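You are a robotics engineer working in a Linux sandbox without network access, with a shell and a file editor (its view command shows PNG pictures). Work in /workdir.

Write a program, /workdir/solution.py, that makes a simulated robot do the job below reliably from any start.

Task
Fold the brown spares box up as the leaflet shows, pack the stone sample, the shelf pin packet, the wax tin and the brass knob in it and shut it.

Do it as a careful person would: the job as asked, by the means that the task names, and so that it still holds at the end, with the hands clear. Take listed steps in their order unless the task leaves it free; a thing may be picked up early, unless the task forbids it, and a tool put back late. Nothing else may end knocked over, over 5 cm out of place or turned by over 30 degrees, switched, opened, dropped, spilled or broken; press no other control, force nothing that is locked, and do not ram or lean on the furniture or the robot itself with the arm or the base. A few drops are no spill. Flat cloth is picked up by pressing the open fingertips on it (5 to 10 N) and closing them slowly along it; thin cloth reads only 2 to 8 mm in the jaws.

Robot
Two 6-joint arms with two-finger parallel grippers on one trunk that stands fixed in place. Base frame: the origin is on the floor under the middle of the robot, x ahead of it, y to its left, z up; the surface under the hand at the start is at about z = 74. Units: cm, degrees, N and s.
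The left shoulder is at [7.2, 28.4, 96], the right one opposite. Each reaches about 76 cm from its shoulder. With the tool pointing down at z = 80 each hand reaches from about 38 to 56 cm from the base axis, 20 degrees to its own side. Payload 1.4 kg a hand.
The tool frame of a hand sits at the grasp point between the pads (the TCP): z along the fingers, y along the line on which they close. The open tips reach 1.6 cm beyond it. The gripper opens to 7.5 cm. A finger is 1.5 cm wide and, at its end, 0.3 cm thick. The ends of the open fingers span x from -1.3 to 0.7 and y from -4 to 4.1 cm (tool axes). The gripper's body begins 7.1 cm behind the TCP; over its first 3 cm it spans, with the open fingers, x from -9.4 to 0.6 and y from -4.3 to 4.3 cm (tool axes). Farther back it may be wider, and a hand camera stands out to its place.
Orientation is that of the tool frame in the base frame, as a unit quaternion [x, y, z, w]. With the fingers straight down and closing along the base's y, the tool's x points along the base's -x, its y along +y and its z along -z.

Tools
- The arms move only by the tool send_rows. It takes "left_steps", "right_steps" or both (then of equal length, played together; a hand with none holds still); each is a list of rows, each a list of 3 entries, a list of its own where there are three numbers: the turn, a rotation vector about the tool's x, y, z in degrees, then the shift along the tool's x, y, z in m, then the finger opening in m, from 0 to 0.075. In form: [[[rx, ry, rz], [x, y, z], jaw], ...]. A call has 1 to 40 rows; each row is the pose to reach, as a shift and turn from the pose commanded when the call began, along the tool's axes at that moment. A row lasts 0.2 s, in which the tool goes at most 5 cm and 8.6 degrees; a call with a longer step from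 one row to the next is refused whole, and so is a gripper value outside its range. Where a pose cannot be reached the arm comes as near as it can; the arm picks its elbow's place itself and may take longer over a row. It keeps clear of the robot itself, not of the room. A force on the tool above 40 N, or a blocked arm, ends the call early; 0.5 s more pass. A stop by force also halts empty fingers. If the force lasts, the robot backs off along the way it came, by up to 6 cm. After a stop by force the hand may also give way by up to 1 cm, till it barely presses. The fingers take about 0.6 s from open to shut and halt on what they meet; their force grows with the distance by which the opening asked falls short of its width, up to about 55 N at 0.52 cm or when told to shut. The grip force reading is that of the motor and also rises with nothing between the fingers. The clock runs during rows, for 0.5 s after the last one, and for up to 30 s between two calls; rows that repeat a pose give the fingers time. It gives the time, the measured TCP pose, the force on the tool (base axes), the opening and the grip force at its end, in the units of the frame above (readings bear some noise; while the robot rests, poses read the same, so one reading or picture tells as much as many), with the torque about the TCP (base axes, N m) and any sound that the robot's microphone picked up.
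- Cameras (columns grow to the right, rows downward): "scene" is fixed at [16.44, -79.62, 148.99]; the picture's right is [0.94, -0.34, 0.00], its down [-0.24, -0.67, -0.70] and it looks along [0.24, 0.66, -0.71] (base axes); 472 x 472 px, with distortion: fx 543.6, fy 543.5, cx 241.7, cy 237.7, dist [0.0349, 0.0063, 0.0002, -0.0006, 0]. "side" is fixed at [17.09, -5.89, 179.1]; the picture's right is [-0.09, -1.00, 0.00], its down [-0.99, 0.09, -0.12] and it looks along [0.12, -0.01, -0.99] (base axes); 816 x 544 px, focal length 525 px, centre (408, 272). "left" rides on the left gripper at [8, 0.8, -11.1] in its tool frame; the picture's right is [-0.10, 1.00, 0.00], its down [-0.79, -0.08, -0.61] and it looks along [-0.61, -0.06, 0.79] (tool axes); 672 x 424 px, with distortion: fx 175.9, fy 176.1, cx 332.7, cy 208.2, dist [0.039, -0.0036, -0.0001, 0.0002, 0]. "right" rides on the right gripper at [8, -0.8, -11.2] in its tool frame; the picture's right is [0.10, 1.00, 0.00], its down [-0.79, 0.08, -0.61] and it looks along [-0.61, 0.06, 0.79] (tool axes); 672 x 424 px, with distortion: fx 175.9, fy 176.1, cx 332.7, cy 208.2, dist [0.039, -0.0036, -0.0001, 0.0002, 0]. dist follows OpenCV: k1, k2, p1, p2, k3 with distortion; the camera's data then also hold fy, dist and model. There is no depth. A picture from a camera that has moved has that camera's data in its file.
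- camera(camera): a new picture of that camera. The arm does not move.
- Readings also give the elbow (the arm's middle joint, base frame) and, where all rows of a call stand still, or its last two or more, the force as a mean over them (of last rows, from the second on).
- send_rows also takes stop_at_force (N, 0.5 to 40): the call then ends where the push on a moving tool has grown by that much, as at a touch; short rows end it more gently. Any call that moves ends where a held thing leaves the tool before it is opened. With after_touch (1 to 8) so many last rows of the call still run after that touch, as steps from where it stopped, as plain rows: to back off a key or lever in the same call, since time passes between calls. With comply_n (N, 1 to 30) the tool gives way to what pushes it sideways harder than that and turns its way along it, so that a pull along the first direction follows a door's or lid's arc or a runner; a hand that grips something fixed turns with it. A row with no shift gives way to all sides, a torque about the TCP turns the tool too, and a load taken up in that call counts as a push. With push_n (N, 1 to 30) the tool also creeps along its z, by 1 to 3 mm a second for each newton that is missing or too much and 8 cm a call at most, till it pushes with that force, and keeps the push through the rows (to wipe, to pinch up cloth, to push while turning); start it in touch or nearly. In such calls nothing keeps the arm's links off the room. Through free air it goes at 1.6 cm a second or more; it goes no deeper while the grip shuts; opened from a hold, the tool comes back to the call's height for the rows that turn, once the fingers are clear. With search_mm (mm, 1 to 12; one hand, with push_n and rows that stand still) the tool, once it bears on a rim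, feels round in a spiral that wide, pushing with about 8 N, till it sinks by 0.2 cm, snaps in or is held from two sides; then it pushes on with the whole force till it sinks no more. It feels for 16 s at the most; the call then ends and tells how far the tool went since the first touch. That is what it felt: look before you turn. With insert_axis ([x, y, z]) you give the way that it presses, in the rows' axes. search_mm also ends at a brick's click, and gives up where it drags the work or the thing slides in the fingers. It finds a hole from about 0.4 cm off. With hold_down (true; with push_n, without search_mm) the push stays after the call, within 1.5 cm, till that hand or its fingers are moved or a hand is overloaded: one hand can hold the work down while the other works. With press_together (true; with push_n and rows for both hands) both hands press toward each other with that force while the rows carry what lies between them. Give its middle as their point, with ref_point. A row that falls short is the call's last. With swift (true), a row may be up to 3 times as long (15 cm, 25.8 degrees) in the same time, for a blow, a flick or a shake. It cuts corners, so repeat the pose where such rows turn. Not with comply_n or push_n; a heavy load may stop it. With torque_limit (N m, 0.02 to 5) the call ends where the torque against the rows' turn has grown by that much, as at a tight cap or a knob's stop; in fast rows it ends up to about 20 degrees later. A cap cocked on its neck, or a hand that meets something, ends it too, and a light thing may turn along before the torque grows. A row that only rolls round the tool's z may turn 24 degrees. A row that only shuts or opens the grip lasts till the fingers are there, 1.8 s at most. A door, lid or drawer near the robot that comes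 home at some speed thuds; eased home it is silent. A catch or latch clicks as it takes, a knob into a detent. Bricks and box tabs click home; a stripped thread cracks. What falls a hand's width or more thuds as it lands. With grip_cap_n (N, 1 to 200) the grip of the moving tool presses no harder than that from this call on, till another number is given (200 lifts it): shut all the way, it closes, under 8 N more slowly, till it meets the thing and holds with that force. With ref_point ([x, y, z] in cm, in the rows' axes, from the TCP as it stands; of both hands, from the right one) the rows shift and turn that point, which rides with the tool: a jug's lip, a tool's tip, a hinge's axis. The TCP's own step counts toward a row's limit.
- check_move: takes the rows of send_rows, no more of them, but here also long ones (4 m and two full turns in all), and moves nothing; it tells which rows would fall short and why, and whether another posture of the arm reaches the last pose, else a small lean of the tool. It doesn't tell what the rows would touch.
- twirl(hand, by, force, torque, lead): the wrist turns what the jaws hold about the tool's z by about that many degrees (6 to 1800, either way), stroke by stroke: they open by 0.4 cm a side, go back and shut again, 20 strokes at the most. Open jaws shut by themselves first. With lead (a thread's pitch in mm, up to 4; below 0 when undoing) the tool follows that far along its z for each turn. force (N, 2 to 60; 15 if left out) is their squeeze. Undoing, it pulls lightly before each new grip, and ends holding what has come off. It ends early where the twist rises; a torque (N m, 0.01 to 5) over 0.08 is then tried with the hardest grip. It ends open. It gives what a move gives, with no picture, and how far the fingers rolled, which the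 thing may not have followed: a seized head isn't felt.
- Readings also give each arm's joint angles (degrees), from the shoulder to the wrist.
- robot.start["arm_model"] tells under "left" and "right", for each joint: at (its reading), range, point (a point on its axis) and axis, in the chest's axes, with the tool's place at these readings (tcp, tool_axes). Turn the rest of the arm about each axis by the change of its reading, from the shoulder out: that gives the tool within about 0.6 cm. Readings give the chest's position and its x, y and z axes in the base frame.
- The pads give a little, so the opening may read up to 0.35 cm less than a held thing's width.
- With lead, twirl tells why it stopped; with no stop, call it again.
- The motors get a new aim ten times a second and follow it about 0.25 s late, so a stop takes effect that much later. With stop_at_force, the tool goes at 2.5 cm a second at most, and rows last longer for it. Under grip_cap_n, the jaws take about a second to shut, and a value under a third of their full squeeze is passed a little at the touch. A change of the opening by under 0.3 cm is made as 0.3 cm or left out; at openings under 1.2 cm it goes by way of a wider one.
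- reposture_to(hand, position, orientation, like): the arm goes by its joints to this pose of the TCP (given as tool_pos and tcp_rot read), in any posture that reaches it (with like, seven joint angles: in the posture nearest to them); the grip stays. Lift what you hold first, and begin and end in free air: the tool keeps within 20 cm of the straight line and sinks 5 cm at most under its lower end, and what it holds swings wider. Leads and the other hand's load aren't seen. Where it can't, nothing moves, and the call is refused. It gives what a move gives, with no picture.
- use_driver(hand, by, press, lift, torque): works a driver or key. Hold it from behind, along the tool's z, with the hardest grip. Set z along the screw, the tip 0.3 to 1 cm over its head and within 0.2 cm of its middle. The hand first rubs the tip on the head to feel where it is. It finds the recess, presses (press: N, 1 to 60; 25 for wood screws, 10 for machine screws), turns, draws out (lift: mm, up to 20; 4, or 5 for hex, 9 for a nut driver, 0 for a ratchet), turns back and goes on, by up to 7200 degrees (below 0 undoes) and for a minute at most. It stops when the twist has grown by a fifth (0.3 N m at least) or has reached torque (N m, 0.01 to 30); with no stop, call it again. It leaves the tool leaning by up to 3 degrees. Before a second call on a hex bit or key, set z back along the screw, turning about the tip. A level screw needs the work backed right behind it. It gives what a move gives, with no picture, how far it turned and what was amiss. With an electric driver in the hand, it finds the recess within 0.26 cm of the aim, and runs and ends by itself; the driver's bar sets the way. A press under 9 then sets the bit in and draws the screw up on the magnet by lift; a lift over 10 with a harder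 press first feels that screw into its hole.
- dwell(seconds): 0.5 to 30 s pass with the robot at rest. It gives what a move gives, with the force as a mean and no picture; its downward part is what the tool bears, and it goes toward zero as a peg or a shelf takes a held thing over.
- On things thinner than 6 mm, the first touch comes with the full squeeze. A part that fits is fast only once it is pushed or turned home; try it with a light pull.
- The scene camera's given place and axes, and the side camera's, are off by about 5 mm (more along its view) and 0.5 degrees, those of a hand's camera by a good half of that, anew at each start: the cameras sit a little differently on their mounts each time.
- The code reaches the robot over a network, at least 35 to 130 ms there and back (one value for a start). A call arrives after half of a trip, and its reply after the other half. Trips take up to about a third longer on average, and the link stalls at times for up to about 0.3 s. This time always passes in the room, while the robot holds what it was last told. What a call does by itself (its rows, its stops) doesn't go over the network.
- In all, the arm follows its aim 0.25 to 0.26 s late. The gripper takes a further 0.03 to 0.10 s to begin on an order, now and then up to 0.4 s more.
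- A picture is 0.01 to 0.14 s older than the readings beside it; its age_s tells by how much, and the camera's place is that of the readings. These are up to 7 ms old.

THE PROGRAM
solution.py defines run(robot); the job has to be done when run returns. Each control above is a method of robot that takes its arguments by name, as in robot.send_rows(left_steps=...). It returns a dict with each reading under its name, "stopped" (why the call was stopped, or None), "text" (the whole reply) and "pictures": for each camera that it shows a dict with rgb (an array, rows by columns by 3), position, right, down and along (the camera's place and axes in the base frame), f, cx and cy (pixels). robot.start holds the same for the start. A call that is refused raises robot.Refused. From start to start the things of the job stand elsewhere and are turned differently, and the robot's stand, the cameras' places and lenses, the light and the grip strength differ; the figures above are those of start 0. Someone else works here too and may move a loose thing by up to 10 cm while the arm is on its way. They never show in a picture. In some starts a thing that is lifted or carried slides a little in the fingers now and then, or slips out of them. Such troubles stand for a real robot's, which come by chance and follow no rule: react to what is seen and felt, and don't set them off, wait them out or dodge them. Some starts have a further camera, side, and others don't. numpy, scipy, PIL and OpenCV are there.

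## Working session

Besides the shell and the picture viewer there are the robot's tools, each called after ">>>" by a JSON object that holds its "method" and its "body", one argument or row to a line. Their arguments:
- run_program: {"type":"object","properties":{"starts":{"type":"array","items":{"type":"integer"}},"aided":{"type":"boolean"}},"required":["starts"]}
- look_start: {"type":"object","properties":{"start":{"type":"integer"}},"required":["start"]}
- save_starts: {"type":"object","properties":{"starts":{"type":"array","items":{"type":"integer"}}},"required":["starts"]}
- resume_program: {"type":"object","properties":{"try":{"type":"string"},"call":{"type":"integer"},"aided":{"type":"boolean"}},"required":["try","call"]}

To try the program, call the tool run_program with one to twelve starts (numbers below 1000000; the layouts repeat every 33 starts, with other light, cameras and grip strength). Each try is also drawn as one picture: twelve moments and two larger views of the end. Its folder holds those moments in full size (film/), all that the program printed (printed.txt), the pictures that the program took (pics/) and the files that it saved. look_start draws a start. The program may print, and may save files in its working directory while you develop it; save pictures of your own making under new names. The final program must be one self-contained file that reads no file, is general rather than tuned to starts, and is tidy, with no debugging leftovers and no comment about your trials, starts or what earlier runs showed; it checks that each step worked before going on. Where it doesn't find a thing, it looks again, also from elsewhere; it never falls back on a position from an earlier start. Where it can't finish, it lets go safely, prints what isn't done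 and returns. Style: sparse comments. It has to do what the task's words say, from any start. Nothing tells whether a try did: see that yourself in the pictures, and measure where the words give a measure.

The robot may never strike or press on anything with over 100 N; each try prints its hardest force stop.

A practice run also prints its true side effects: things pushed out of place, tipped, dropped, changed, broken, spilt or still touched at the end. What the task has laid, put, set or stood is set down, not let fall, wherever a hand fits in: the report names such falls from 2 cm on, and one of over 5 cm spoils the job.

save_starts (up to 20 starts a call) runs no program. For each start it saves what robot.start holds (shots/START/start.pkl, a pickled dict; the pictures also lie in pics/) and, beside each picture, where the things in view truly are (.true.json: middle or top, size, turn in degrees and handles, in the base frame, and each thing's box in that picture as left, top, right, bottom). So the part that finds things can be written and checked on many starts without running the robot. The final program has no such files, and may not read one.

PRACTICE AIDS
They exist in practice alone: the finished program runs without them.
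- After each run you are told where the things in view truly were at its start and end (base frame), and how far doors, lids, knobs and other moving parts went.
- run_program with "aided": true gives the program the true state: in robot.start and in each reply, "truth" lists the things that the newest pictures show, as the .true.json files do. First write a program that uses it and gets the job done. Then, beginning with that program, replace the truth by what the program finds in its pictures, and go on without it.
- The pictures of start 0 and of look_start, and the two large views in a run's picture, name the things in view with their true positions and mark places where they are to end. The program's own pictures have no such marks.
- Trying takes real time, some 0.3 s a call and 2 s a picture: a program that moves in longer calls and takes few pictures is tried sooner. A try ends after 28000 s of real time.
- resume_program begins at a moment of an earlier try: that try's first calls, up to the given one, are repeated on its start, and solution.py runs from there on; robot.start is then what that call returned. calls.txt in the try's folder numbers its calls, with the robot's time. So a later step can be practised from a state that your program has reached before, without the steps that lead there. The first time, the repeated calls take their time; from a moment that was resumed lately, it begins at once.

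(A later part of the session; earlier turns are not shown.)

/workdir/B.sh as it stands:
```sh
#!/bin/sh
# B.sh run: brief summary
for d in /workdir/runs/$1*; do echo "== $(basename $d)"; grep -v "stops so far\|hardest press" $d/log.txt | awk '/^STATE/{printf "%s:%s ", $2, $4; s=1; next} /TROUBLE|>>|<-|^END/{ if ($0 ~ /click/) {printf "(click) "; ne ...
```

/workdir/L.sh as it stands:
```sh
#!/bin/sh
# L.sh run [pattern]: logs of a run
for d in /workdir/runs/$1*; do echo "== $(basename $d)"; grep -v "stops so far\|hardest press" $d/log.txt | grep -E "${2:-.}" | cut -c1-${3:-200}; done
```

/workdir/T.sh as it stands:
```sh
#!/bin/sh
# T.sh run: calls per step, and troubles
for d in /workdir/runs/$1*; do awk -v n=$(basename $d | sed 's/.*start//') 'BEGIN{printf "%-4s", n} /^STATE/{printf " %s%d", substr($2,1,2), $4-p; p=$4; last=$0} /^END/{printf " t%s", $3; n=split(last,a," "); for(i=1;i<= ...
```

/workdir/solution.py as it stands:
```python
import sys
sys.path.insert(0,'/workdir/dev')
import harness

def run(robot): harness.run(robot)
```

>>> {"method": "run_program", "body": {
  "starts": [0,14,15,16,17,18,20,21],
  "aided": true
}}

```text
start 0: the program ran to its end; ended at 1023 s after 553 calls; force stops 0; side effects: none; picture: runs/062_start0/film.png
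truly, at the start (base frame, cm): brown spares box middle [30.5, -16.8, 74.1], turned 107.0 degrees; stone sample middle [25.6, 16.1, 74.9], turned -72.0 degrees; brown spares box inside top [30.4, -16.9, 74.2], turned 107.0 degrees; shelf pin packet middle [36.7, 17.0, 74.9], turned -148.0 degrees; wax tin middle [26.1, -44.2, 74.9], turned -1.0 degrees; brass knob middle [48.4, -36.7, 75.0], turned -47.0 degrees; brown spares box right side middle [26.8, -4.7, 74.1], turned to 0.0 degrees (shut 90.0, open 0.0); brown spares box left back ear middle [25.1, -31.7, 74.1], turned to 0.0 degrees (shut 90.0, open 0.0); brown spares box left side middle [34.2, -29.0, 74.1], turned to -0.0 degrees (shut 90.0, open 0.0); brown spares box right front ear middle [36.0, -1.9, 74.1], turned to -0.0 degrees (shut 90.0, open 0.0); brown spares box right back ear middle [17.7, -7.5, 74.1], turned to 0.0 degrees (shut 90.0, open 0.0); brown spares box back wall middle [21.4, -19.6, 74.1], turned to -0.0 degrees (shut 90.0, open 0.0); brown spares box left lid wing middle [15.7, -33.7, 74.1], turned to 0.0 degrees (shut 90.0, open 0.0); brown spares box left front ear middle [43.5, -26.1, 74.1], turned to -0.0 degrees (shut 90.0, open 0.0); brown spares box lid middle [12.6, -22.3, 74.1], turned to -0.0 degrees (shut 90.0, open 0.0); brown spares box front wall middle [39.7, -14.0, 74.1], turned to -0.0 degrees (shut 90.0, open 0.0)
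truly, at the end (base frame, cm): brown spares box middle [39.4, 0.3, 74.1], turned -90.0 degrees; stone sample middle [41.8, 5.6, 75.1], turned 180.0 degrees; shelf pin packet middle [36.3, 5.7, 75.1], turned -90.0 degrees; wax tin middle [41.5, -5.3, 75.1], turned 131.0 degrees; brass knob middle [36.9, -5.4, 75.2], turned -45.0 degrees; brown spares box left lid wing middle [39.4, 9.9, 77.0], turned to 95.6 degrees (shut 90.0, open 0.0); brown spares box left side middle [39.3, 10.5, 76.7], turned to 89.4 degrees (shut 90.0, open 0.0); brown spares box right lid wing middle [39.5, -9.3, 77.0], turned to 94.8 degrees (shut 90.0, open 0.0); brown spares box right side middle [39.4, -9.8, 76.7], turned to 89.4 degrees (shut 90.0, open 0.0); brown spares box left front ear middle [32.6, 7.5, 76.7], turned to 89.6 degrees (shut 90.0, open 0.0); brown spares box right front ear middle [32.7, -6.9, 76.7], turned to 89.6 degrees (shut 90.0, open 0.0); brown spares box wall top middle [32.6, 0.3, 79.3], turned to 88.9 degrees (shut 90.0, open 0.0); brown spares box lid middle [39.7, 0.3, 79.0], turned to 92.7 degrees (shut 90.0, open 0.0); brown spares box left back ear middle [46.1, 7.7, 76.7], turned to 89.6 degrees (shut 90.0, open 0.0); brown spares box right back ear middle [46.2, -7.0, 76.7], turned to 89.6 degrees (shut 90.0, open 0.0); brown spares box inner wall middle [32.9, 0.3, 76.7], turned to 90.3 degrees (shut 90.0, open 0.0)
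truly, parts that move: brown spares box right side turns from 90 (shut) to 0 (open) degrees: 0 at the start, 0 to 147.5 on the way, 89.4 at the end; brown spares box left back ear turns from 90 (shut) to 0 (open) degrees: 0 at the start, -27.8 to 146.3 on the way, 89.6 at the end; brown spares box left side turns from 90 (shut) to 0 (open) degrees: -0 at the start, -0 to 150.2 on the way, 89.4 at the end; brown spares box right front ear turns from 90 (shut) to 0 (open) degrees: -0 at the start, -23.6 to 144.8 on the way, 89.6 at the end; brown spares box right back ear turns from 90 (shut) to 0 (open) degrees: 0 at the start, -23.5 to 146 on the way, 89.6 at the end; brown spares box back wall turns from 90 (shut) to 0 (open) degrees: -0 at the start, -2.2 to 90.5 on the way, 90 at the end; brown spares box left lid wing turns from 90 (shut) to 0 (open) degrees: 0 at the start, -1 to 164.6 on the way, 95.6 at the end; brown spares box left front ear turns from 90 (shut) to 0 (open) degrees: -0 at the start, -27.8 to 145.3 on the way, 89.6 at the end

start 14: the program ran to its end; ended at 842 s after 434 calls; force stops 0; side effects: none; picture: runs/062_start14/film.png
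truly, at the start (base frame, cm): brown spares box middle [35.2, 11.1, 74.1], turned -63.0 degrees; stone sample middle [24.8, 40.4, 74.9], turned 47.0 degrees; brown spares box inside top [35.3, 11.1, 74.2], turned -63.0 degrees; shelf pin packet middle [53.8, 44.4, 74.9], turned -145.0 degrees; wax tin middle [58.0, -11.0, 74.9], turned 141.0 degrees; brass knob middle [37.5, -17.7, 75.0], turned -81.0 degrees; brown spares box right front ear middle [32.3, -4.6, 74.1], turned to -0.0 degrees (shut 90.0, open 0.0); brown spares box inner wall middle [21.6, 4.2, 74.1], turned to -0.0 degrees (shut 90.0, open 0.0); brown spares box wall top middle [24.1, 5.4, 74.1], turned to -0.0 degrees (shut 90.0, open 0.0); brown spares box front wall middle [26.6, 6.7, 74.1], turned to -0.0 degrees (shut 90.0, open 0.0); brown spares box right side middle [40.9, -0.3, 74.1], turned to 0.0 degrees (shut 90.0, open 0.0); brown spares box left side middle [29.4, 22.4, 74.1], turned to 0.0 degrees (shut 90.0, open 0.0); brown spares box left back ear middle [37.9, 26.7, 74.1], turned to 0.0 degrees (shut 90.0, open 0.0); brown spares box left front ear middle [20.8, 18.0, 74.1], turned to -0.0 degrees (shut 90.0, open 0.0); brown spares box right back ear middle [49.4, 4.1, 74.1], turned to 0.0 degrees (shut 90.0, open 0.0); brown spares box left lid wing middle [46.9, 30.2, 74.1], turned to 0.0 degrees (shut 90.0, open 0.0)
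truly, at the end (base frame, cm): brown spares box middle [38.1, -0.6, 74.1], turned -91.0 degrees; stone sample middle [40.3, 5.0, 75.1], turned -1.0 degrees; brown spares box inside top [38.2, -0.6, 74.2], turned -91.0 degrees; shelf pin packet middle [35.4, 4.9, 75.1], turned 89.0 degrees; wax tin middle [40.1, -5.9, 75.1], turned -150.0 degrees; brass knob middle [35.0, -5.9, 75.2], turned -100.0 degrees; brown spares box left lid wing middle [38.4, 9.0, 77.0], turned to 95.5 degrees (shut 90.0, open 0.0); brown spares box left side middle [38.3, 9.5, 76.7], turned to 89.4 degrees (shut 90.0, open 0.0); brown spares box right lid wing middle [38.0, -10.1, 77.0], turned to 95.7 degrees (shut 90.0, open 0.0); brown spares box right side middle [37.8, -10.7, 76.7], turned to 89.4 degrees (shut 90.0, open 0.0); brown spares box left front ear middle [31.5, 6.8, 76.7], turned to 89.6 degrees (shut 90.0, open 0.0); brown spares box right front ear middle [31.2, -7.6, 76.7], turned to 89.6 degrees (shut 90.0, open 0.0); brown spares box wall top middle [31.3, -0.4, 79.3], turned to 89.4 degrees (shut 90.0, open 0.0); brown spares box lid middle [38.4, -0.6, 79.0], turned to 92.7 degrees (shut 90.0, open 0.0); brown spares box left back ear middle [45.0, 6.6, 76.7], turned to 89.6 degrees (shut 90.0, open 0.0); brown spares box right back ear middle [44.6, -8.1, 76.7], turned to 89.6 degrees (shut 90.0, open 0.0)
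truly, parts that move: brown spares box right front ear turns from 90 (shut) to 0 (open) degrees: -0 at the start, -27.6 to 145.7 on the way, 89.6 at the end; brown spares box inner wall turns from 90 (shut) to 0 (open) degrees: -0 at the start, -0 to 106.1 on the way, 89.8 at the end; brown spares box wall top turns from 90 (shut) to 0 (open) degrees: -0 at the start, -0 to 137.4 on the way, 89.4 at the end; brown spares box front wall turns from 90 (shut) to 0 (open) degrees: -0 at the start, -0 to 90.5 on the way, 89.5 at the end; brown spares box right side turns from 90 (shut) to 0 (open) degrees: 0 at the start, 0 to 149 on the way, 89.4 at the end; brown spares box left side turns from 90 (shut) to 0 (open) degrees: 0 at the start, 0 to 148.8 on the way, 89.4 at the end; brown spares box left back ear turns from 90 (shut) to 0 (open) degrees: 0 at the start, -27.3 to 146.1 on the way, 89.6 at the end; brown spares box left front ear turns from 90 (shut) to 0 (open) degrees: -0 at the start, -27.3 to 145.7 on the way, 89.6 at the end

start 15: the program ran to its end; ended at 822 s after 422 calls; force stops 0; side effects: none; picture: runs/062_start15/film.png
truly, at the start (base frame, cm): brown spares box middle [43.2, -3.8, 74.1], turned -91.0 degrees; stone sample middle [36.2, 24.4, 74.9], turned -10.0 degrees; brown spares box inside top [43.3, -3.8, 74.2], turned -91.0 degrees; shelf pin packet middle [46.8, 19.2, 74.9], turned 25.0 degrees; wax tin middle [27.2, -23.5, 74.9], turned -159.0 degrees; brass knob middle [40.2, -27.6, 75.0], turned 26.0 degrees; brown spares box left front ear middle [33.9, 9.1, 74.1], turned to -0.0 degrees (shut 90.0, open 0.0); brown spares box right front ear middle [33.3, -16.3, 74.1], turned to -0.0 degrees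 (shut 90.0, open 0.0); brown spares box right side middle [43.0, -16.5, 74.1], turned to 0.0 degrees (shut 90.0, open 0.0); brown spares box left side middle [43.5, 8.9, 74.1], turned to 0.0 degrees (shut 90.0, open 0.0); brown spares box wall top middle [30.8, -3.5, 74.1], turned to -0.0 degrees (shut 90.0, open 0.0); brown spares box front wall middle [33.7, -3.6, 74.1], turned to -0.0 degrees (shut 90.0, open 0.0); brown spares box inner wall middle [28.0, -3.5, 74.1], turned to -0.0 degrees (shut 90.0, open 0.0); brown spares box right back ear middle [52.4, -16.7, 74.1], turned to 0.0 degrees (shut 90.0, open 0.0); brown spares box left back ear middle [53.0, 8.7, 74.1], turned to 0.0 degrees (shut 90.0, open 0.0); brown spares box back wall middle [52.8, -4.0, 74.1], turned to -0.0 degrees (shut 90.0, open 0.0)
truly, at the end (base frame, cm): brown spares box middle [38.6, -0.3, 74.1], turned -91.0 degrees; stone sample middle [41.0, 5.2, 75.1], turned -2.0 degrees; brown spares box inside top [38.7, -0.3, 74.2], turned -91.0 degrees; shelf pin packet middle [35.9, 5.2, 75.1], turned 88.0 degrees; wax tin middle [40.7, -5.6, 75.1], turned -97.0 degrees; brown spares box right lid wing middle [38.5, -9.9, 77.0], turned to 95.2 degrees (shut 90.0, open 0.0); brown spares box right side middle [38.4, -10.4, 76.7], turned to 89.4 degrees (shut 90.0, open 0.0); brown spares box left lid wing middle [38.9, 9.2, 77.0], turned to 96.1 degrees (shut 90.0, open 0.0); brown spares box left side middle [38.8, 9.8, 76.7], turned to 89.4 degrees (shut 90.0, open 0.0); brown spares box right front ear middle [31.7, -7.4, 76.7], turned to 89.6 degrees (shut 90.0, open 0.0); brown spares box left front ear middle [32.0, 7.0, 76.7], turned to 89.6 degrees (shut 90.0, open 0.0);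 brown spares box wall top middle [31.9, -0.2, 79.3], turned to 89.4 degrees (shut 90.0, open 0.0); brown spares box lid middle [39.0, -0.3, 79.0], turned to 92.7 degrees (shut 90.0, open 0.0); brown spares box right back ear middle [45.2, -7.8, 76.7], turned to 89.6 degrees (shut 90.0, open 0.0); brown spares box left back ear middle [45.5, 6.9, 76.7], turned to 89.6 degrees (shut 90.0, open 0.0); brown spares box inner wall middle [32.1, -0.2, 76.7], turned to 89.8 degrees (shut 90.0, open 0.0)
truly, parts that move: brown spares box left front ear turns from 90 (shut) to 0 (open) degrees: -0 at the start, -26.1 to 145.4 on the way, 89.6 at the end; brown spares box right front ear turns from 90 (shut) to 0 (open) degrees: -0 at the start, -27.7 to 145.4 on the way, 89.6 at the end; brown spares box right side turns from 90 (shut) to 0 (open) degrees: 0 at the start, 0 to 149.9 on the way, 89.4 at the end; brown spares box left side turns from 90 (shut) to 0 (open) degrees: 0 at the start, 0 to 148.4 on the way, 89.4 at the end; brown spares box wall top turns from 90 (shut) to 0 (open) degrees: -0 at the start, -0 to 138.5 on the way, 89.4 at the end; brown spares box front wall turns from 90 (shut) to 0 (open) degrees: -0 at the start, -0 to 90.5 on the way, 89.5 at the end; brown spares box inner wall turns from 90 (shut) to 0 (open) degrees: -0 at the start, -0 to 104.5 on the way, 89.8 at the end; brown spares box right back ear turns from 90 (shut) to 0 (open) degrees: 0 at the start, -27.7 to 141.8 on the way, 89.6 at the end

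start 16: the program ran to its end; ended at 875 s after 446 calls; force stops 0; side effects: none; picture: runs/062_start16/film.png
truly, at the start (base frame, cm): brown spares box middle [39.3, 1.8, 74.1], turned -114.0 degrees; stone sample middle [51.4, 39.6, 74.9], turned -168.0 degrees; brown spares box inside top [39.4, 1.8, 74.2], turned -114.0 degrees; shelf pin packet middle [51.2, 20.2, 74.9], turned -57.0 degrees; wax tin middle [32.2, -22.2, 74.9], turned 37.0 degrees; brass knob middle [46.1, -30.0, 75.0], turned -50.0 degrees; brown spares box left front ear middle [35.7, 17.4, 74.1], turned to -0.0 degrees (shut 90.0, open 0.0); brown spares box right side middle [34.0, -9.7, 74.1], turned to 0.0 degrees (shut 90.0, open 0.0); brown spares box right front ear middle [25.2, -5.7, 74.1], turned to -0.0 degrees (shut 90.0, open 0.0); brown spares box left side middle [44.5, 13.4, 74.1], turned to 0.0 degrees (shut 90.0, open 0.0); brown spares box right back ear middle [42.7, -13.6, 74.1], turned to 0.0 degrees (shut 90.0, open 0.0); brown spares box front wall middle [30.6, 5.8, 74.1], turned to -0.0 degrees (shut 90.0, open 0.0); brown spares box wall top middle [28.0, 7.0, 74.1], turned to -0.0 degrees (shut 90.0, open 0.0); brown spares box inner wall middle [25.4, 8.1, 74.1], turned to -0.0 degrees (shut 90.0, open 0.0); brown spares box back wall middle [48.0, -2.1, 74.1], turned to -0.0 degrees (shut 90.0, open 0.0); brown spares box left back ear middle [53.2, 9.4, 74.1], turned to 0.0 degrees (shut 90.0, open 0.0)
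truly, at the end (base frame, cm): brown spares box middle [39.3, 0.3, 74.1], turned -91.0 degrees; stone sample middle [41.6, 5.6, 75.1], turned -1.0 degrees; brown spares box inside top [39.4, 0.3, 74.2], turned -91.0 degrees; wax tin middle [41.8, -5.0, 75.1], turned 109.0 degrees; brass knob middle [36.6, -5.2, 75.2], turned -56.0 degrees; brown spares box left lid wing middle [39.5, 10.0, 77.0], turned to 91.7 degrees (shut 90.0, open 0.0); brown spares box left side middle [39.4, 10.5, 76.7], turned to 89.4 degrees (shut 90.0, open 0.0); brown spares box right lid wing middle [39.3, -9.2, 77.0], turned to 96.6 degrees (shut 90.0, open 0.0); brown spares box right side middle [39.2, -9.8, 76.7], turned to 89.4 degrees (shut 90.0, open 0.0); brown spares box left front ear middle [32.6, 7.6, 76.7], turned to 89.6 degrees (shut 90.0, open 0.0); brown spares box right front ear middle [32.5, -6.8, 76.7], turned to 89.6 degrees (shut 90.0, open 0.0); brown spares box wall top middle [32.5, 0.4, 79.3], turned to 89.5 degrees (shut 90.0, open 0.0); brown spares box lid middle [39.7, 0.3, 79.0], turned to 92.8 degrees (shut 90.0, open 0.0); brown spares box left back ear middle [46.1, 7.6, 76.7], turned to 89.6 degrees (shut 90.0, open 0.0); brown spares box inner wall middle [32.8, 0.4, 76.7], turned to 89.7 degrees (shut 90.0, open 0.0); brown spares box front wall middle [32.3, 0.4, 76.7], turned to 89.5 degrees (shut 90.0, open 0.0)
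truly, parts that move: brown spares box left front ear turns from 90 (shut) to 0 (open) degrees: -0 at the start, -31.8 to 145.2 on the way, 89.6 at the end; brown spares box right side turns from 90 (shut) to 0 (open) degrees: 0 at the start, 0 to 148.7 on the way, 89.4 at the end; brown spares box right front ear turns from 90 (shut) to 0 (open) degrees: -0 at the start, -26.8 to 145.7 on the way, 89.6 at the end; brown spares box left side turns from 90 (shut) to 0 (open) degrees: 0 at the start, 0 to 151 on the way, 89.4 at the end; brown spares box right back ear turns from 90 (shut) to 0 (open) degrees: 0 at the start, -26.8 to 146.3 on the way, 89.6 at the end; brown spares box front wall turns from 90 (shut) to 0 (open) degrees: -0 at the start, -0 to 90.6 on the way, 89.5 at the end; brown spares box wall top turns from 90 (shut) to 0 (open) degrees: -0 at the start, -0 to 137.4 on the way, 89.5 at the end; brown spares box inner wall turns from 90 (shut) to 0 (open) degrees: -0 at the start, -0 to 104.1 on the way, 89.7 at the end

start 17: the program ran to its end; ended at 945 s after 511 calls; force stops 0; side effects: none; picture: runs/062_start17/film.png
truly, at the start (base frame, cm): brown spares box middle [45.7, -11.5, 74.1], turned -92.0 degrees; stone sample middle [33.4, 16.9, 74.9], turned 177.0 degrees; shelf pin packet middle [54.4, 22.6, 74.9], turned -112.0 degrees; wax tin middle [37.8, -40.6, 74.9], turned -26.0 degrees; brass knob middle [33.1, -32.0, 75.0], turned 142.0 degrees; brown spares box right front ear middle [35.5, -23.8, 74.1], turned to -0.0 degrees (shut 90.0, open 0.0); brown spares box left front ear middle [36.5, 1.5, 74.1], turned to -0.0 degrees (shut 90.0, open 0.0); brown spares box wall top middle [33.3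, -11.0, 74.1], turned to -0.0 degrees (shut 90.0, open 0.0); brown spares box inner wall middle [30.5, -10.9, 74.1], turned to -0.0 degrees (shut 90.0, open 0.0); brown spares box front wall middle [36.1, -11.1, 74.1], turned to -0.0 degrees (shut 90.0, open 0.0); brown spares box right side middle [45.2, -24.2, 74.1], turned to 0.0 degrees (shut 90.0, open 0.0); brown spares box left side middle [46.2, 1.2, 74.1], turned to 0.0 degrees (shut 90.0, open 0.0); brown spares box right back ear middle [54.7, -24.5, 74.1], turned to 0.0 degrees (shut 90.0, open 0.0); brown spares box back wall middle [55.2, -11.9, 74.1], turned to -0.0 degrees (shut 90.0, open 0.0); brown spares box left back ear middle [55.7, 0.8, 74.1], turned to 0.0 degrees (shut 90.0, open 0.0); brown spares box right lid wing middle [64.3, -24.0, 74.1], turned to 0.0 degrees (shut 90.0, open 0.0)
truly, at the end (base frame, cm): brown spares box middle [39.0, -0.4, 74.1], turned -90.0 degrees; stone sample middle [41.3, 5.0, 75.1], turned 180.0 degrees; brown spares box inside top [39.1, -0.4, 74.2], turned -90.0 degrees; shelf pin packet middle [36.0, -3.4, 75.1], turned -91.0 degrees; wax tin middle [41.4, -5.4, 75.1], turned 84.0 degrees; brass knob middle [36.0, 2.0, 75.2], turned 145.0 degrees; brown spares box left lid wing middle [39.2, 9.2, 77.0], turned to 96.1 degrees (shut 90.0, open 0.0); brown spares box left side middle [39.1, 9.7, 76.7], turned to 89.4 degrees (shut 90.0, open 0.0); brown spares box right lid wing middle [39.0, -9.9, 77.0], turned to 95.8 degrees (shut 90.0, open 0.0); brown spares box right side middle [38.9, -10.5, 76.7], turned to 89.4 degrees (shut 90.0, open 0.0); brown spares box left front ear middle [32.3, 6.9, 76.7], turned to 89.6 degrees (shut 90.0, open 0.0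); brown spares box wall top middle [32.2, -0.3, 79.3], turned to 89.4 degrees (shut 90.0, open 0.0); brown spares box lid middle [39.4, -0.4, 79.0], turned to 93.0 degrees (shut 90.0, open 0.0); brown spares box left back ear middle [45.8, 6.9, 76.7], turned to 89.6 degrees (shut 90.0, open 0.0); brown spares box right back ear middle [45.7, -7.8, 76.7], turned to 89.6 degrees (shut 90.0, open 0.0); brown spares box inner wall middle [32.5, -0.3, 76.7], turned to 89.8 degrees (shut 90.0, open 0.0)
truly, parts that move: brown spares box right front ear turns from 90 (shut) to 0 (open) degrees: -0 at the start, -25.5 to 145.5 on the way, 89.6 at the end; brown spares box left front ear turns from 90 (shut) to 0 (open) degrees: -0 at the start, -27.7 to 145.9 on the way, 89.6 at the end; brown spares box wall top turns from 90 (shut) to 0 (open) degrees: -0 at the start, -0 to 137 on the way, 89.4 at the end; brown spares box inner wall turns from 90 (shut) to 0 (open) degrees: -0 at the start, -0 to 103.3 on the way, 89.8 at the end; brown spares box front wall turns from 90 (shut) to 0 (open) degrees: -0 at the start, -0 to 90 on the way, 89.5 at the end; brown spares box right side turns from 90 (shut) to 0 (open) degrees: 0 at the start, 0 to 148.2 on the way, 89.4 at the end; brown spares box left side turns from 90 (shut) to 0 (open) degrees: 0 at the start, 0 to 149 on the way, 89.4 at the end; brown spares box right back ear turns from 90 (shut) to 0 (open) degrees: 0 at the start, -25.4 to 144.1 on the way, 89.6 at the end

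start 18: the program ran to its end; ended at 726 s after 376 calls; force stops 0; side effects: none; picture: runs/062_start18/film.png
truly, at the start (base frame, cm): brown spares box middle [35.2, 3.1, 74.1], turned -67.0 degrees; stone sample middle [22.5, 33.6, 74.9], turned -8.0 degrees; brown spares box inside top [35.3, 3.2, 74.2], turned -67.0 degrees; shelf pin packet middle [27.9, 25.1, 74.9], turned 6.0 degrees; wax tin middle [53.5, -25.4, 74.9], turned 73.0 degrees; brass knob middle [22.6, -29.8, 75.0], turned -167.0 degrees; brown spares box left back ear middle [38.9, 18.6, 74.1], turned to 0.0 degrees (shut 90.0, open 0.0); brown spares box left side middle [30.1, 14.8, 74.1], turned to 0.0 degrees (shut 90.0, open 0.0); brown spares box left lid wing middle [48.1, 21.5, 74.1], turned to 0.0 degrees (shut 90.0, open 0.0); brown spares box right front ear middle [31.4, -12.3, 74.1], turned to -0.0 degrees (shut 90.0, open 0.0); brown spares box back wall middle [44.0, 7.0, 74.1], turned to -0.0 degrees (shut 90.0, open 0.0); brown spares box right side middle [40.3, -8.5, 74.1], turned to 0.0 degrees (shut 90.0, open 0.0); brown spares box lid middle [52.4, 10.6, 74.1], turned to 0.0 degrees (shut 90.0, open 0.0); brown spares box front wall middle [26.4, -0.7, 74.1], turned to -0.0 degrees (shut 90.0, open 0.0); brown spares box wall top middle [23.8, -1.8, 74.1], turned to -0.0 degrees (shut 90.0, open 0.0); brown spares box left front ear middle [21.3, 10.9, 74.1], turned to -0.0 degrees (shut 90.0, open 0.0)
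truly, at the end (base frame, cm): brown spares box middle [38.1, 0.2, 74.1], turned -90.0 degrees; stone sample middle [22.5, 33.6, 74.9], turned -8.0 degrees; brown spares box inside top [38.2, 0.2, 74.2], turned -90.0 degrees; shelf pin packet middle [37.1, 30.2, 74.9], turned 0.0 degrees; wax tin middle [37.9, -29.6, 74.9], turned 135.0 degrees; brass knob middle [22.6, -29.8, 75.0], turned -167.0 degrees; brown spares box right side middle [38.0, -10.0, 76.7], turned to 89.2 degrees (shut 90.0, open 0.0); brown spares box left side middle [38.1, 10.3, 76.7], turned to 89.2 degrees (shut 90.0, open 0.0); brown spares box right front ear middle [31.3, -7.0, 76.7], turned to 89.6 degrees (shut 90.0, open 0.0); brown spares box left front ear middle [31.3, 7.4, 76.7], turned to 89.6 degrees (shut 90.0, open 0.0); brown spares box right lid wing middle [51.0, -9.4, 84.4], turned to 96.4 degrees (shut 90.0, open 0.0); brown spares box left lid wing middle [51.0, 9.7, 84.4], turned to 94.6 degrees (shut 90.0, open 0.0); brown spares box right back ear middle [45.0, -7.2, 76.7], turned to 86.0 degrees (shut 90.0, open 0.0); brown spares box left back ear middle [45.0, 7.5, 76.7], turned to 86.0 degrees (shut 90.0, open 0.0); brown spares box wall top middle [31.3, 0.2, 79.3], turned to 89.7 degrees (shut 90.0, open 0.0); brown spares box inner wall middle [31.6, 0.2, 76.7], turned to 89.5 degrees (shut 90.0, open 0.0)
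truly, parts that move: brown spares box left back ear turns from 90 (shut) to 0 (open) degrees: 0 at the start, -23.6 to 146.6 on the way, 86 at the end; brown spares box left side turns from 90 (shut) to 0 (open) degrees: 0 at the start, 0 to 147.6 on the way, 89.2 at the end; brown spares box left lid wing turns from 90 (shut) to 0 (open) degrees: 0 at the start, -1.2 to 163.2 on the way, 94.6 at the end; brown spares box right front ear turns from 90 (shut) to 0 (open) degrees: -0 at the start, -72.8 to 145.7 on the way, 89.6 at the end; brown spares box back wall turns from 90 (shut) to 0 (open) degrees: -0 at the start, -2.1 to 86.9 on the way, 79.9 at the end; brown spares box right side turns from 90 (shut) to 0 (open) degrees: 0 at the start, 0 to 161.5 on the way, 89.2 at the end; brown spares box lid turns from 90 (shut) to 0 (open) degrees: 0 at the start, -1.5 to 41.5 on the way, 19.6 at the end; brown spares box front wall turns from 90 (shut) to 0 (open) degrees: -0 at the start, -0 to 89.9 on the way, 89.5 at the end
FAILED Trouble('the stone sample is out of reach')

start 20: the program ran to its end; ended at 803 s after 403 calls; force stops 0; side effects: none; picture: runs/062_start20/film.png
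truly, at the start (base frame, cm): brown spares box middle [39.8, 2.2, 74.1], turned -87.0 degrees; stone sample middle [51.5, 29.1, 74.9], turned 168.0 degrees; brown spares box inside top [39.9, 2.2, 74.2], turned -87.0 degrees; shelf pin packet middle [28.4, 32.3, 74.9], turned 86.0 degrees; wax tin middle [52.0, -23.3, 74.9], turned 22.0 degrees; brass knob middle [44.9, -22.9, 75.0], turned -74.0 degrees; brown spares box right front ear middle [30.9, -11.1, 74.1], turned to -0.0 degrees (shut 90.0, open 0.0); brown spares box left side middle [39.1, 14.9, 74.1], turned to 0.0 degrees (shut 90.0, open 0.0); brown spares box left front ear middle [29.4, 14.3, 74.1], turned to -0.0 degrees (shut 90.0, open 0.0); brown spares box right side middle [40.6, -10.5, 74.1], turned to 0.0 degrees (shut 90.0, open 0.0); brown spares box front wall middle [30.3, 1.6, 74.1], turned to -0.0 degrees (shut 90.0, open 0.0); brown spares box wall top middle [27.4, 1.4, 74.1], turned to -0.0 degrees (shut 90.0, open 0.0); brown spares box inner wall middle [24.6, 1.3, 74.1], turned to -0.0 degrees (shut 90.0, open 0.0); brown spares box left back ear middle [48.6, 15.4, 74.1], turned to 0.0 degrees (shut 90.0, open 0.0); brown spares box right back ear middle [50.0, -9.9, 74.1], turned to 0.0 degrees (shut 90.0, open 0.0); brown spares box back wall middle [49.4, 2.7, 74.1], turned to -0.0 degrees (shut 90.0, open 0.0)
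truly, at the end (base frame, cm): brown spares box middle [38.4, 0.4, 74.1], turned -91.0 degrees; shelf pin packet middle [35.8, 5.9, 75.1], turned 88.0 degrees; wax tin middle [40.8, -5.0, 75.1], turned 144.0 degrees; brass knob middle [35.7, -4.9, 75.2], turned -88.0 degrees; brown spares box right lid wing middle [38.3, -9.1, 77.0], turned to 96.5 degrees (shut 90.0, open 0.0); brown spares box left lid wing middle [38.7, 10.0, 77.0], turned to 93.6 degrees (shut 90.0, open 0.0); brown spares box right side middle [38.2, -9.7, 76.7], turned to 89.4 degrees (shut 90.0, open 0.0); brown spares box left side middle [38.6, 10.5, 76.7], turned to 89.4 degrees (shut 90.0, open 0.0); brown spares box left front ear middle [31.8, 7.8, 76.7], turned to 89.6 degrees (shut 90.0, open 0.0); brown spares box right front ear middle [31.5, -6.6, 76.7], turned to 89.6 degrees (shut 90.0, open 0.0); brown spares box wall top middle [31.7, 0.6, 79.3], turned to 89.0 degrees (shut 90.0, open 0.0); brown spares box lid middle [38.8, 0.4, 79.0], turned to 92.7 degrees (shut 90.0, open 0.0); brown spares box right back ear middle [45.0, -7.1, 76.7], turned to 89.6 degrees (shut 90.0, open 0.0); brown spares box left back ear middle [45.3, 7.6, 76.7], turned to 89.6 degrees (shut 90.0, open 0.0); brown spares box inner wall middle [32.0, 0.6, 76.7], turned to 90.2 degrees (shut 90.0, open 0.0); brown spares box front wall middle [31.4, 0.6, 76.7], turned to 89.5 degrees (shut 90.0, open 0.0)
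truly, parts that move: brown spares box right front ear turns from 90 (shut) to 0 (open) degrees: -0 at the start, -27.7 to 145 on the way, 89.6 at the end; brown spares box left side turns from 90 (shut) to 0 (open) degrees: 0 at the start, 0 to 148.5 on the way, 89.4 at the end; brown spares box left front ear turns from 90 (shut) to 0 (open) degrees: -0 at the start, -26.1 to 145.6 on the way, 89.6 at the end; brown spares box right side turns from 90 (shut) to 0 (open) degrees: 0 at the start, 0 to 149.9 on the way, 89.4 at the end; brown spares box front wall turns from 90 (shut) to 0 (open) degrees: -0 at the start, -0 to 90.5 on the way, 89.5 at the end; brown spares box wall top turns from 90 (shut) to 0 (open) degrees: -0 at the start, -0 to 137.2 on the way, 89 at the end; brown spares box inner wall turns from 90 (shut) to 0 (open) degrees: -0 at the start, -0 to 104.9 on the way, 90.2 at the end; brown spares box left back ear turns from 90 (shut) to 0 (open) degrees: 0 at the start, -26.1 to 146.1 on the way, 89.6 at the end

start 21: the program ran to its end; ended at 815 s after 416 calls; force stops 0; side effects: none; picture: runs/062_start21/film.png
truly, at the start (base frame, cm): brown spares box middle [43.7, -1.7, 74.1], turned -96.0 degrees; stone sample middle [38.4, 34.4, 74.9], turned -115.0 degrees; brown spares box inside top [43.8, -1.7, 74.2], turned -96.0 degrees; shelf pin packet middle [50.7, 29.9, 74.9], turned -19.0 degrees; wax tin middle [43.8, -29.2, 74.9], turned -7.0 degrees; brass knob middle [61.2, -30.2, 75.0], turned 99.0 degrees; brown spares box left front ear middle [35.5, 11.9, 74.1], turned to -0.0 degrees (shut 90.0, open 0.0); brown spares box inner wall middle [28.6, -0.1, 74.1], turned to -0.0 degrees (shut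 90.0, open 0.0); brown spares box wall top middle [31.4, -0.4, 74.1], turned to -0.0 degrees (shut 90.0, open 0.0); brown spares box front wall middle [34.2, -0.7, 74.1], turned to -0.0 degrees (shut 90.0, open 0.0); brown spares box left side middle [45.1, 10.9, 74.1], turned to 0.0 degrees (shut 90.0, open 0.0); brown spares box right front ear middle [32.8, -13.3, 74.1], turned to -0.0 degrees (shut 90.0, open 0.0); brown spares box left back ear middle [54.5, 9.9, 74.1], turned to 0.0 degrees (shut 90.0, open 0.0); brown spares box right side middle [42.4, -14.4, 74.1], turned to 0.0 degrees (shut 90.0, open 0.0); brown spares box back wall middle [53.2, -2.7, 74.1], turned to -0.0 degrees (shut 90.0, open 0.0)
truly, at the end (base frame, cm): brown spares box middle [39.1, -0.2, 74.1], turned -90.0 degrees; brown spares box inside top [39.2, -0.2, 74.2], turned -90.0 degrees; shelf pin packet middle [35.9, 5.2, 75.1], turned -90.0 degrees; wax tin middle [41.5, -5.5, 75.1], turned 76.0 degrees; brass knob middle [36.3, -5.6, 75.2], turned 118.0 degrees; brown spares box left lid wing middle [39.3, 9.5, 77.0], turned to 92.2 degrees (shut 90.0, open 0.0); brown spares box right lid wing middle [39.2, -9.7, 77.0], turned to 97.0 degrees (shut 90.0, open 0.0); brown spares box left side middle [39.1, 9.9, 76.7], turned to 89.4 degrees (shut 90.0, open 0.0); brown spares box right side middle [39.0, -10.3, 76.7], turned to 89.4 degrees (shut 90.0, open 0.0); brown spares box left front ear middle [32.4, 7.0, 76.7], turned to 89.6 degrees (shut 90.0, open 0.0); brown spares box right front ear middle [32.3, -7.4, 76.7], turned to 89.6 degrees (shut 90.0, open 0.0); brown spares box wall top middle [32.3, -0.2, 79.3], turned to 89.1 degrees (shut 90.0, open 0.0); brown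 spares box lid middle [39.5, -0.2, 79.0], turned to 93.1 degrees (shut 90.0, open 0.0); brown spares box right back ear middle [45.8, -7.6, 76.7], turned to 89.6 degrees (shut 90.0, open 0.0); brown spares box left back ear middle [45.9, 7.1, 76.7], turned to 89.6 degrees (shut 90.0, open 0.0); brown spares box inner wall middle [32.6, -0.2, 76.7], turned to 90.1 degrees (shut 90.0, open 0.0)
truly, parts that move: brown spares box left front ear turns from 90 (shut) to 0 (open) degrees: -0 at the start, -27.7 to 145.3 on the way, 89.6 at the end; brown spares box inner wall turns from 90 (shut) to 0 (open) degrees: -0 at the start, -0 to 104.2 on the way, 90.1 at the end; brown spares box wall top turns from 90 (shut) to 0 (open) degrees: -0 at the start, -0 to 138.1 on the way, 89.1 at the end; brown spares box front wall turns from 90 (shut) to 0 (open) degrees: -0 at the start, -0 to 90.5 on the way, 89.5 at the end; brown spares box left side turns from 90 (shut) to 0 (open) degrees: 0 at the start, 0 to 150 on the way, 89.4 at the end; brown spares box right front ear turns from 90 (shut) to 0 (open) degrees: -0 at the start, -66.5 to 145.5 on the way, 89.6 at the end; brown spares box left back ear turns from 90 (shut) to 0 (open) degrees: 0 at the start, -27.7 to 146.3 on the way, 89.6 at the end; brown spares box right side turns from 90 (shut) to 0 (open) degrees: 0 at the start, 0 to 159.6 on the way, 89.4 at the end
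```

```bash
cd /workdir; cp dev/job.py dev/job_062.py; cp dev/job.py solution.py; ./T.sh 062; ./B.sh 062 | grep -E "==|TROUBLE|>>|<-" | grep -v "held thing" | cut -c1-130 | uniq -c
```

```text
0    su16 cl27 la99 cl20 si17 si19 ro44 ea25 ea25 ti14 cr27 ro35 ba24 up10 wi15 wi15 fl22 st16 pi15 wa15 br15 sh38 t1022 back:90 lid:93 inner:90
14   su16 cl48 la15 cl20 si18 si19 ro0 ea27 ea27 ti14 cr22 ro30 ba17 up10 wi15 wi15 fl22 st16 pi15 wa15 br15 sh38 t842 inner:90 back:90 lid:93
15   su16 cl40 la12 cl20 si18 si18 ro0 ea27 ea27 ti14 cr22 ro30 ba17 up10 wi15 wi15 fl22 st16 pi15 wa15 br15 sh38 t822 inner:90 back:90 lid:93
16   su16 cl48 la14 cl20 si18 si18 ro0 ea40 ea27 ti14 cr22 ro31 ba17 up10 wi15 wi15 fl22 st16 pi15 wa15 br15 sh38 t875 inner:90 back:90 lid:93
17   su16 cl27 la16 cl20 si17 si18 ro0 ea27 ea27 ti14 cr22 ro30 ba17 up10 wi15 wi15 fl22 st43 pi69 wa32 br16 sh38 t944 inner:90 back:90 lid:93
18   su16 cl27 la29 cl20 si36 si18 ro0 ea27 ea27 ti14 cr22 ro30 ba17 up10 wi15 wi15 fl22 fa28 t726 back:80 lid:20 inner:90
20   su16 cl27 la0 cl20 si18 si19 ro0 ea27 ea27 ti14 cr22 ro35 ba17 up10 wi15 wi15 fl22 st16 pi15 wa15 br15 sh38 t803 inner:90 back:90 lid:93
21   su16 cl14 la14 cl20 si35 si19 ro0 ea27 ea27 ti14 cr22 ro30 ba17 up10 wi15 wi15 fl22 st16 pi15 wa15 br15 sh38 t815 inner:90 back:90 lid:93
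      1 == 062_start0
      1 == 062_start14
      1 == 062_start15
      1 == 062_start16
      1 TROUBLE clear the table round it: the wax tin slipped out of the fingers
      1    >> stopped in row 5 (right hand): the force on the tool changed by as much as was asked; the commanded pose now lies on the row
      1 == 062_start17
      1 TROUBLE pack the stone sample: the stone sample slipped out of the fingers
      2 TROUBLE pack the shelf pin packet: the shelf pin packet slipped out of the fingers
      1 TROUBLE pack the wax tin: the wax tin is not seen in the box
      1 == 062_start18
      4 TROUBLE pack the stone sample: the stone sample is out of reach
      1 pull_in:1060 <- pick:1075 <- pack:1828 <- carry_out:1999 Trouble('the stone sample is out of reach')
      1 == 062_start20
      1 == 062_start21
```

```bash
cd /workdir; ./L.sh 062_start17 | sed -n '/STATE flap/,/STATE brass/p' | grep -E "THING|TROUBLE|>>|pack:|pick:109|pull_in|set_down:1112|release|STATE" | sed 's/ F\[.*//; s/ |.*//; s/the commanded pose.*//' | cut -c1-100; echo; ./L.sh 062_start16 | grep -B5 -A9 "TROUBLE" | sed 's/ |.*//; s/the commanded pose.*//' | cut -c1-110; ./L.sh 062_start18 "SEEN fold_till|RS:1[0-9][0-9]" 170 | head -5;  ./L.sh 062_start21 "SEEN fold_till" 170 | head -2
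```

```text
STATE flap call 313 t 618
   THING sample 32.0,38.0,1 err -0.2,0.3 1
   THING sample 32.1,38.1,-1 err -0.1,0.4 -1
321 pick:1091 L -7.1,38.3,0.4 e0.0,-0.0,-0.1 w4.98
   >> stopped in row 6 (left hand): the held thing left the tool; 
323 pack:1838 L -3.2,18.8,3.5 e-0.2,-0.2,0.0 w0.00
TROUBLE pack the stone sample: the stone sample slipped out of the fingers
324 release:1973 R -4.5,-24.9,15.1 e0.0,0.0,0.0 w7.50
325 release:1973 L -3.1,18.8,3.5 e0.1,0.0,-0.0 w2.50
   THING sample 32.2,36.6,172 err -0.5,0.1 2
   THING sample 32.6,36.9,171 err -0.1,0.4 1
   THING sample 32.6,36.8,169 err -0.1,0.3 -1
348 pick:1091 L -6.6,37.1,0.4 e0.0,0.1,-0.1 w4.98
349 pack:1838 L -3.2,18.8,3.4 e-0.2,-0.2,-0.1 w4.98
350 pack:1839 L 2.2,5.0,3.5 e-0.2,-0.2,-0.2 w4.98
351 set_down:1112 L 2.2,5.3,0.8 e-0.2,0.1,0.1 w4.98
354 pack:1841 L -2.2,4.9,8.5 e-0.2,-0.2,-0.2 w7.50
   THING sample 41.1,4.4,87 err -0.2,-0.6 -3
STATE stone call 356 t 693
   THING packet 38.3,30.1,91 err -0.1,0.3 1
   THING packet 38.3,30.1,89 err -0.1,0.3 -1
363 pick:1091 L -0.9,30.3,0.5 e-0.1,-0.1,-0.0 w5.31
   >> stopped in row 7 (left hand): the held thing left the tool; 
365 pack:1838 L -3.0,19.2,3.5 e-0.0,0.2,0.1 w0.07
TROUBLE pack the shelf pin packet: the shelf pin packet slipped out of the fingers
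366 release:1973 R -4.4,-24.7,14.9 e0.1,0.0,-0.0 w7.50
367 release:1973 L -3.0,19.1,3.5 e0.0,-0.0,-0.0 w2.53
   THING packet 38.6,29.8,88 err -0.2,0.1 -1
   THING packet 38.7,29.9,91 err -0.1,0.2 2
   THING packet 38.7,29.9,90 err -0.1,0.2 1
390 pick:1091 L -0.4,30.2,0.5 e0.0,-0.1,0.0 w5.31
   >> stopped in row 19 (left hand): the held thing left the tool; 
392 pack:1838 L -3.0,19.2,3.3 e0.0,0.2,-0.2 w0.00
TROUBLE pack the shelf pin packet: the shelf pin packet slipped out of the fingers
393 release:1973 R -4.4,-24.6,14.9 e0.1,0.0,0.0 w7.50
394 release:1973 L -3.3,19.1,3.4 e-0.3,0.0,0.1 w2.46
   THING packet 37.7,25.6,9 err -0.2,0.1 -1
   THING packet 37.7,25.8,11 err -0.2,0.2 1
   THING packet 37.7,25.8,11 err -0.2,0.3 1
417 pick:1091 L -1.3,26.1,0.4 e0.0,-0.0,-0.1 w5.35
418 pack:1838 L -3.1,19.1,3.4 e-0.1,0.1,-0.0 w5.35
419 pack:1839 L -3.1,-3.4,3.6 e-0.2,-0.2,-0.1 w5.35
420 set_down:1112 L -3.0,-3.1,0.9 e-0.1,0.1,0.2 w5.35
423 pack:1841 L -2.1,0.8,8.5 e-0.1,-0.1,-0.2 w7.46
   THING packet 35.8,-3.5,0 err -0.2,-0.1 1
STATE pin call 425 t 808
   THING tin 37.6,-40.8,4 err -0.2,-0.2 0
   THING tin 37.6,-40.7,22 err -0.2,-0.1 0
432 pick:1091 R -0.9,-40.4,0.4 e-0.1,0.0,-0.1 w4.88
433 pack:1838 R -3.2,-18.7,3.3 e-0.2,0.3,-0.2 w4.88
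434 pack:1839 R 2.2,-5.0,3.5 e-0.2,0.2,-0.2 w4.88
435 set_down:1112 R 2.4,-5.1,0.8 e0.0,0.1,0.1 w4.88
438 pack:1841 R -2.3,-4.8,8.3 e-0.3,0.3,-0.3 w7.48
   THING tin None
TROUBLE pack the wax tin: the wax tin is not seen in the box
441 release:1973 L -5.4,25.3,15.0 e-0.1,0.0,-0.0 w7.46
442 release:1973 R -4.8,-24.6,15.0 e0.1,-0.0,0.0 w7.48
   THING tin 41.0,-5.2,-16 err -0.4,0.2 0
STATE wax call 457 t 858
   THING knob 33.0,-32.0,8 err -0.1,0.0 0
   THING knob 32.9,-32.0,1 err -0.2,0.0 0
465 pick:1091 R -5.5,-31.7,1.1 e0.1,0.1,-0.0 w1.68
466 pack:1838 R -3.1,-18.8,4.1 e-0.1,0.2,0.0 w1.68
467 pack:1839 R -3.0,2.9,4.3 e-0.1,0.1,0.0 w1.68
468 set_down:1112 R -3.1,2.6,1.6 e-0.2,-0.2,0.3 w1.68
471 pack:1841 R -2.0,-0.9,9.2 e-0.0,0.2,-0.1 w7.50
   THING knob 35.9,2.5,6 err -0.1,0.5 0
STATE brass call 473 t 888

35 pick:1086 R 3.4,-24.8,3.1 e-0.0,0.1,0.0 w7.50 F[0 0 1]
36 pick:1089 R 3.4,-25.1,0.5 e0.0,-0.2,-0.0 w7.50 F[0 1 2]
37 pick:1091 R 3.5,-25.0,0.4 e0.0,-0.1,-0.1 w4.86 F[0 0 0]
   >> stopped in row 6 (right hand): the held thing left the tool; 
39 park:1132 R 7.9,-28.7,3.2 e-0.1,-0.0,-0.1 w2.53 F[ 3  2 -2]
TROUBLE clear the table round it: the wax tin slipped out of the fingers
40 release:1973 L -14.1,19.5,15.0 e-0.0,0.0,-0.0 w7.48 F[-3  0  0]
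   >> stopped in row 5 (right hand): the force on the tool changed by as much as was asked; 
41 release:1972 R 8.1,-28.5,1.8 e0.0,0.0,0.0 w0.00 F[3 1 3]
42 release:1973 R 8.1,-28.4,1.8 e-0.1,0.1,0.0 w2.49 F[-1  0  0]
43 retreat:1983 L -16.1,20.8,18.0 e-0.1,-0.0,-0.0 w7.48 F[3 1 0]
45 retreat:1983 R 6.7,-28.1,18.1 e-0.1,0.0,0.1 w2.49 F[ 1  0 -2]
   THING tin 34.2,-28.8,12 err -0.9,-0.4 0
51 clear_table:1202 L -14.3,19.6,14.9 e-0.0,0.2,-0.1 w7.48 F[ 1 -2  1] R 7.0,-26.1,14.8 e0.2,-0.1,-0.2 w7.50 F
52 approach:1038 L 3.3,21.9,9.7 e0.1,0.1,0.2 w7.48 F[-7 -1 -1]
== 062_start18
100 fold_side:1433 R -0.3,-5.4,3.6 e-0.3,-0.1,0.3 w4.03 F[ 0 -6  8] | 37.8,1.9,3 RFE:-11 RS:144 RBE:-11
101 wait 6 | 37.8,1.9,4 RFE:-21 RS:147 RBE:-21
110 SEEN fold_till:1580 38.2,1.7,3.2 err 0.4,-0.1,0.2 sup 482/489 RS:84[86](77/78) RFE:-7[-7](49/49) RBE:-6[-7](34/34)
118 fold_side:1433 R -0.3,-5.4,3.4 e-0.3,-0.3,0.6 w3.98 F[ -2 -12  12] | 37.8,1.8,3 RFE:-34 RS:153 RBE:-34
== 062_start21
82 SEEN fold_till:1580 39.8,0.1,-0.2 err -0.4,-0.1,-0.2 sup 490/496 RS:84[86](79/79) RFE:-7[-7](47/47) RBE:-6[-7](34/34)
```

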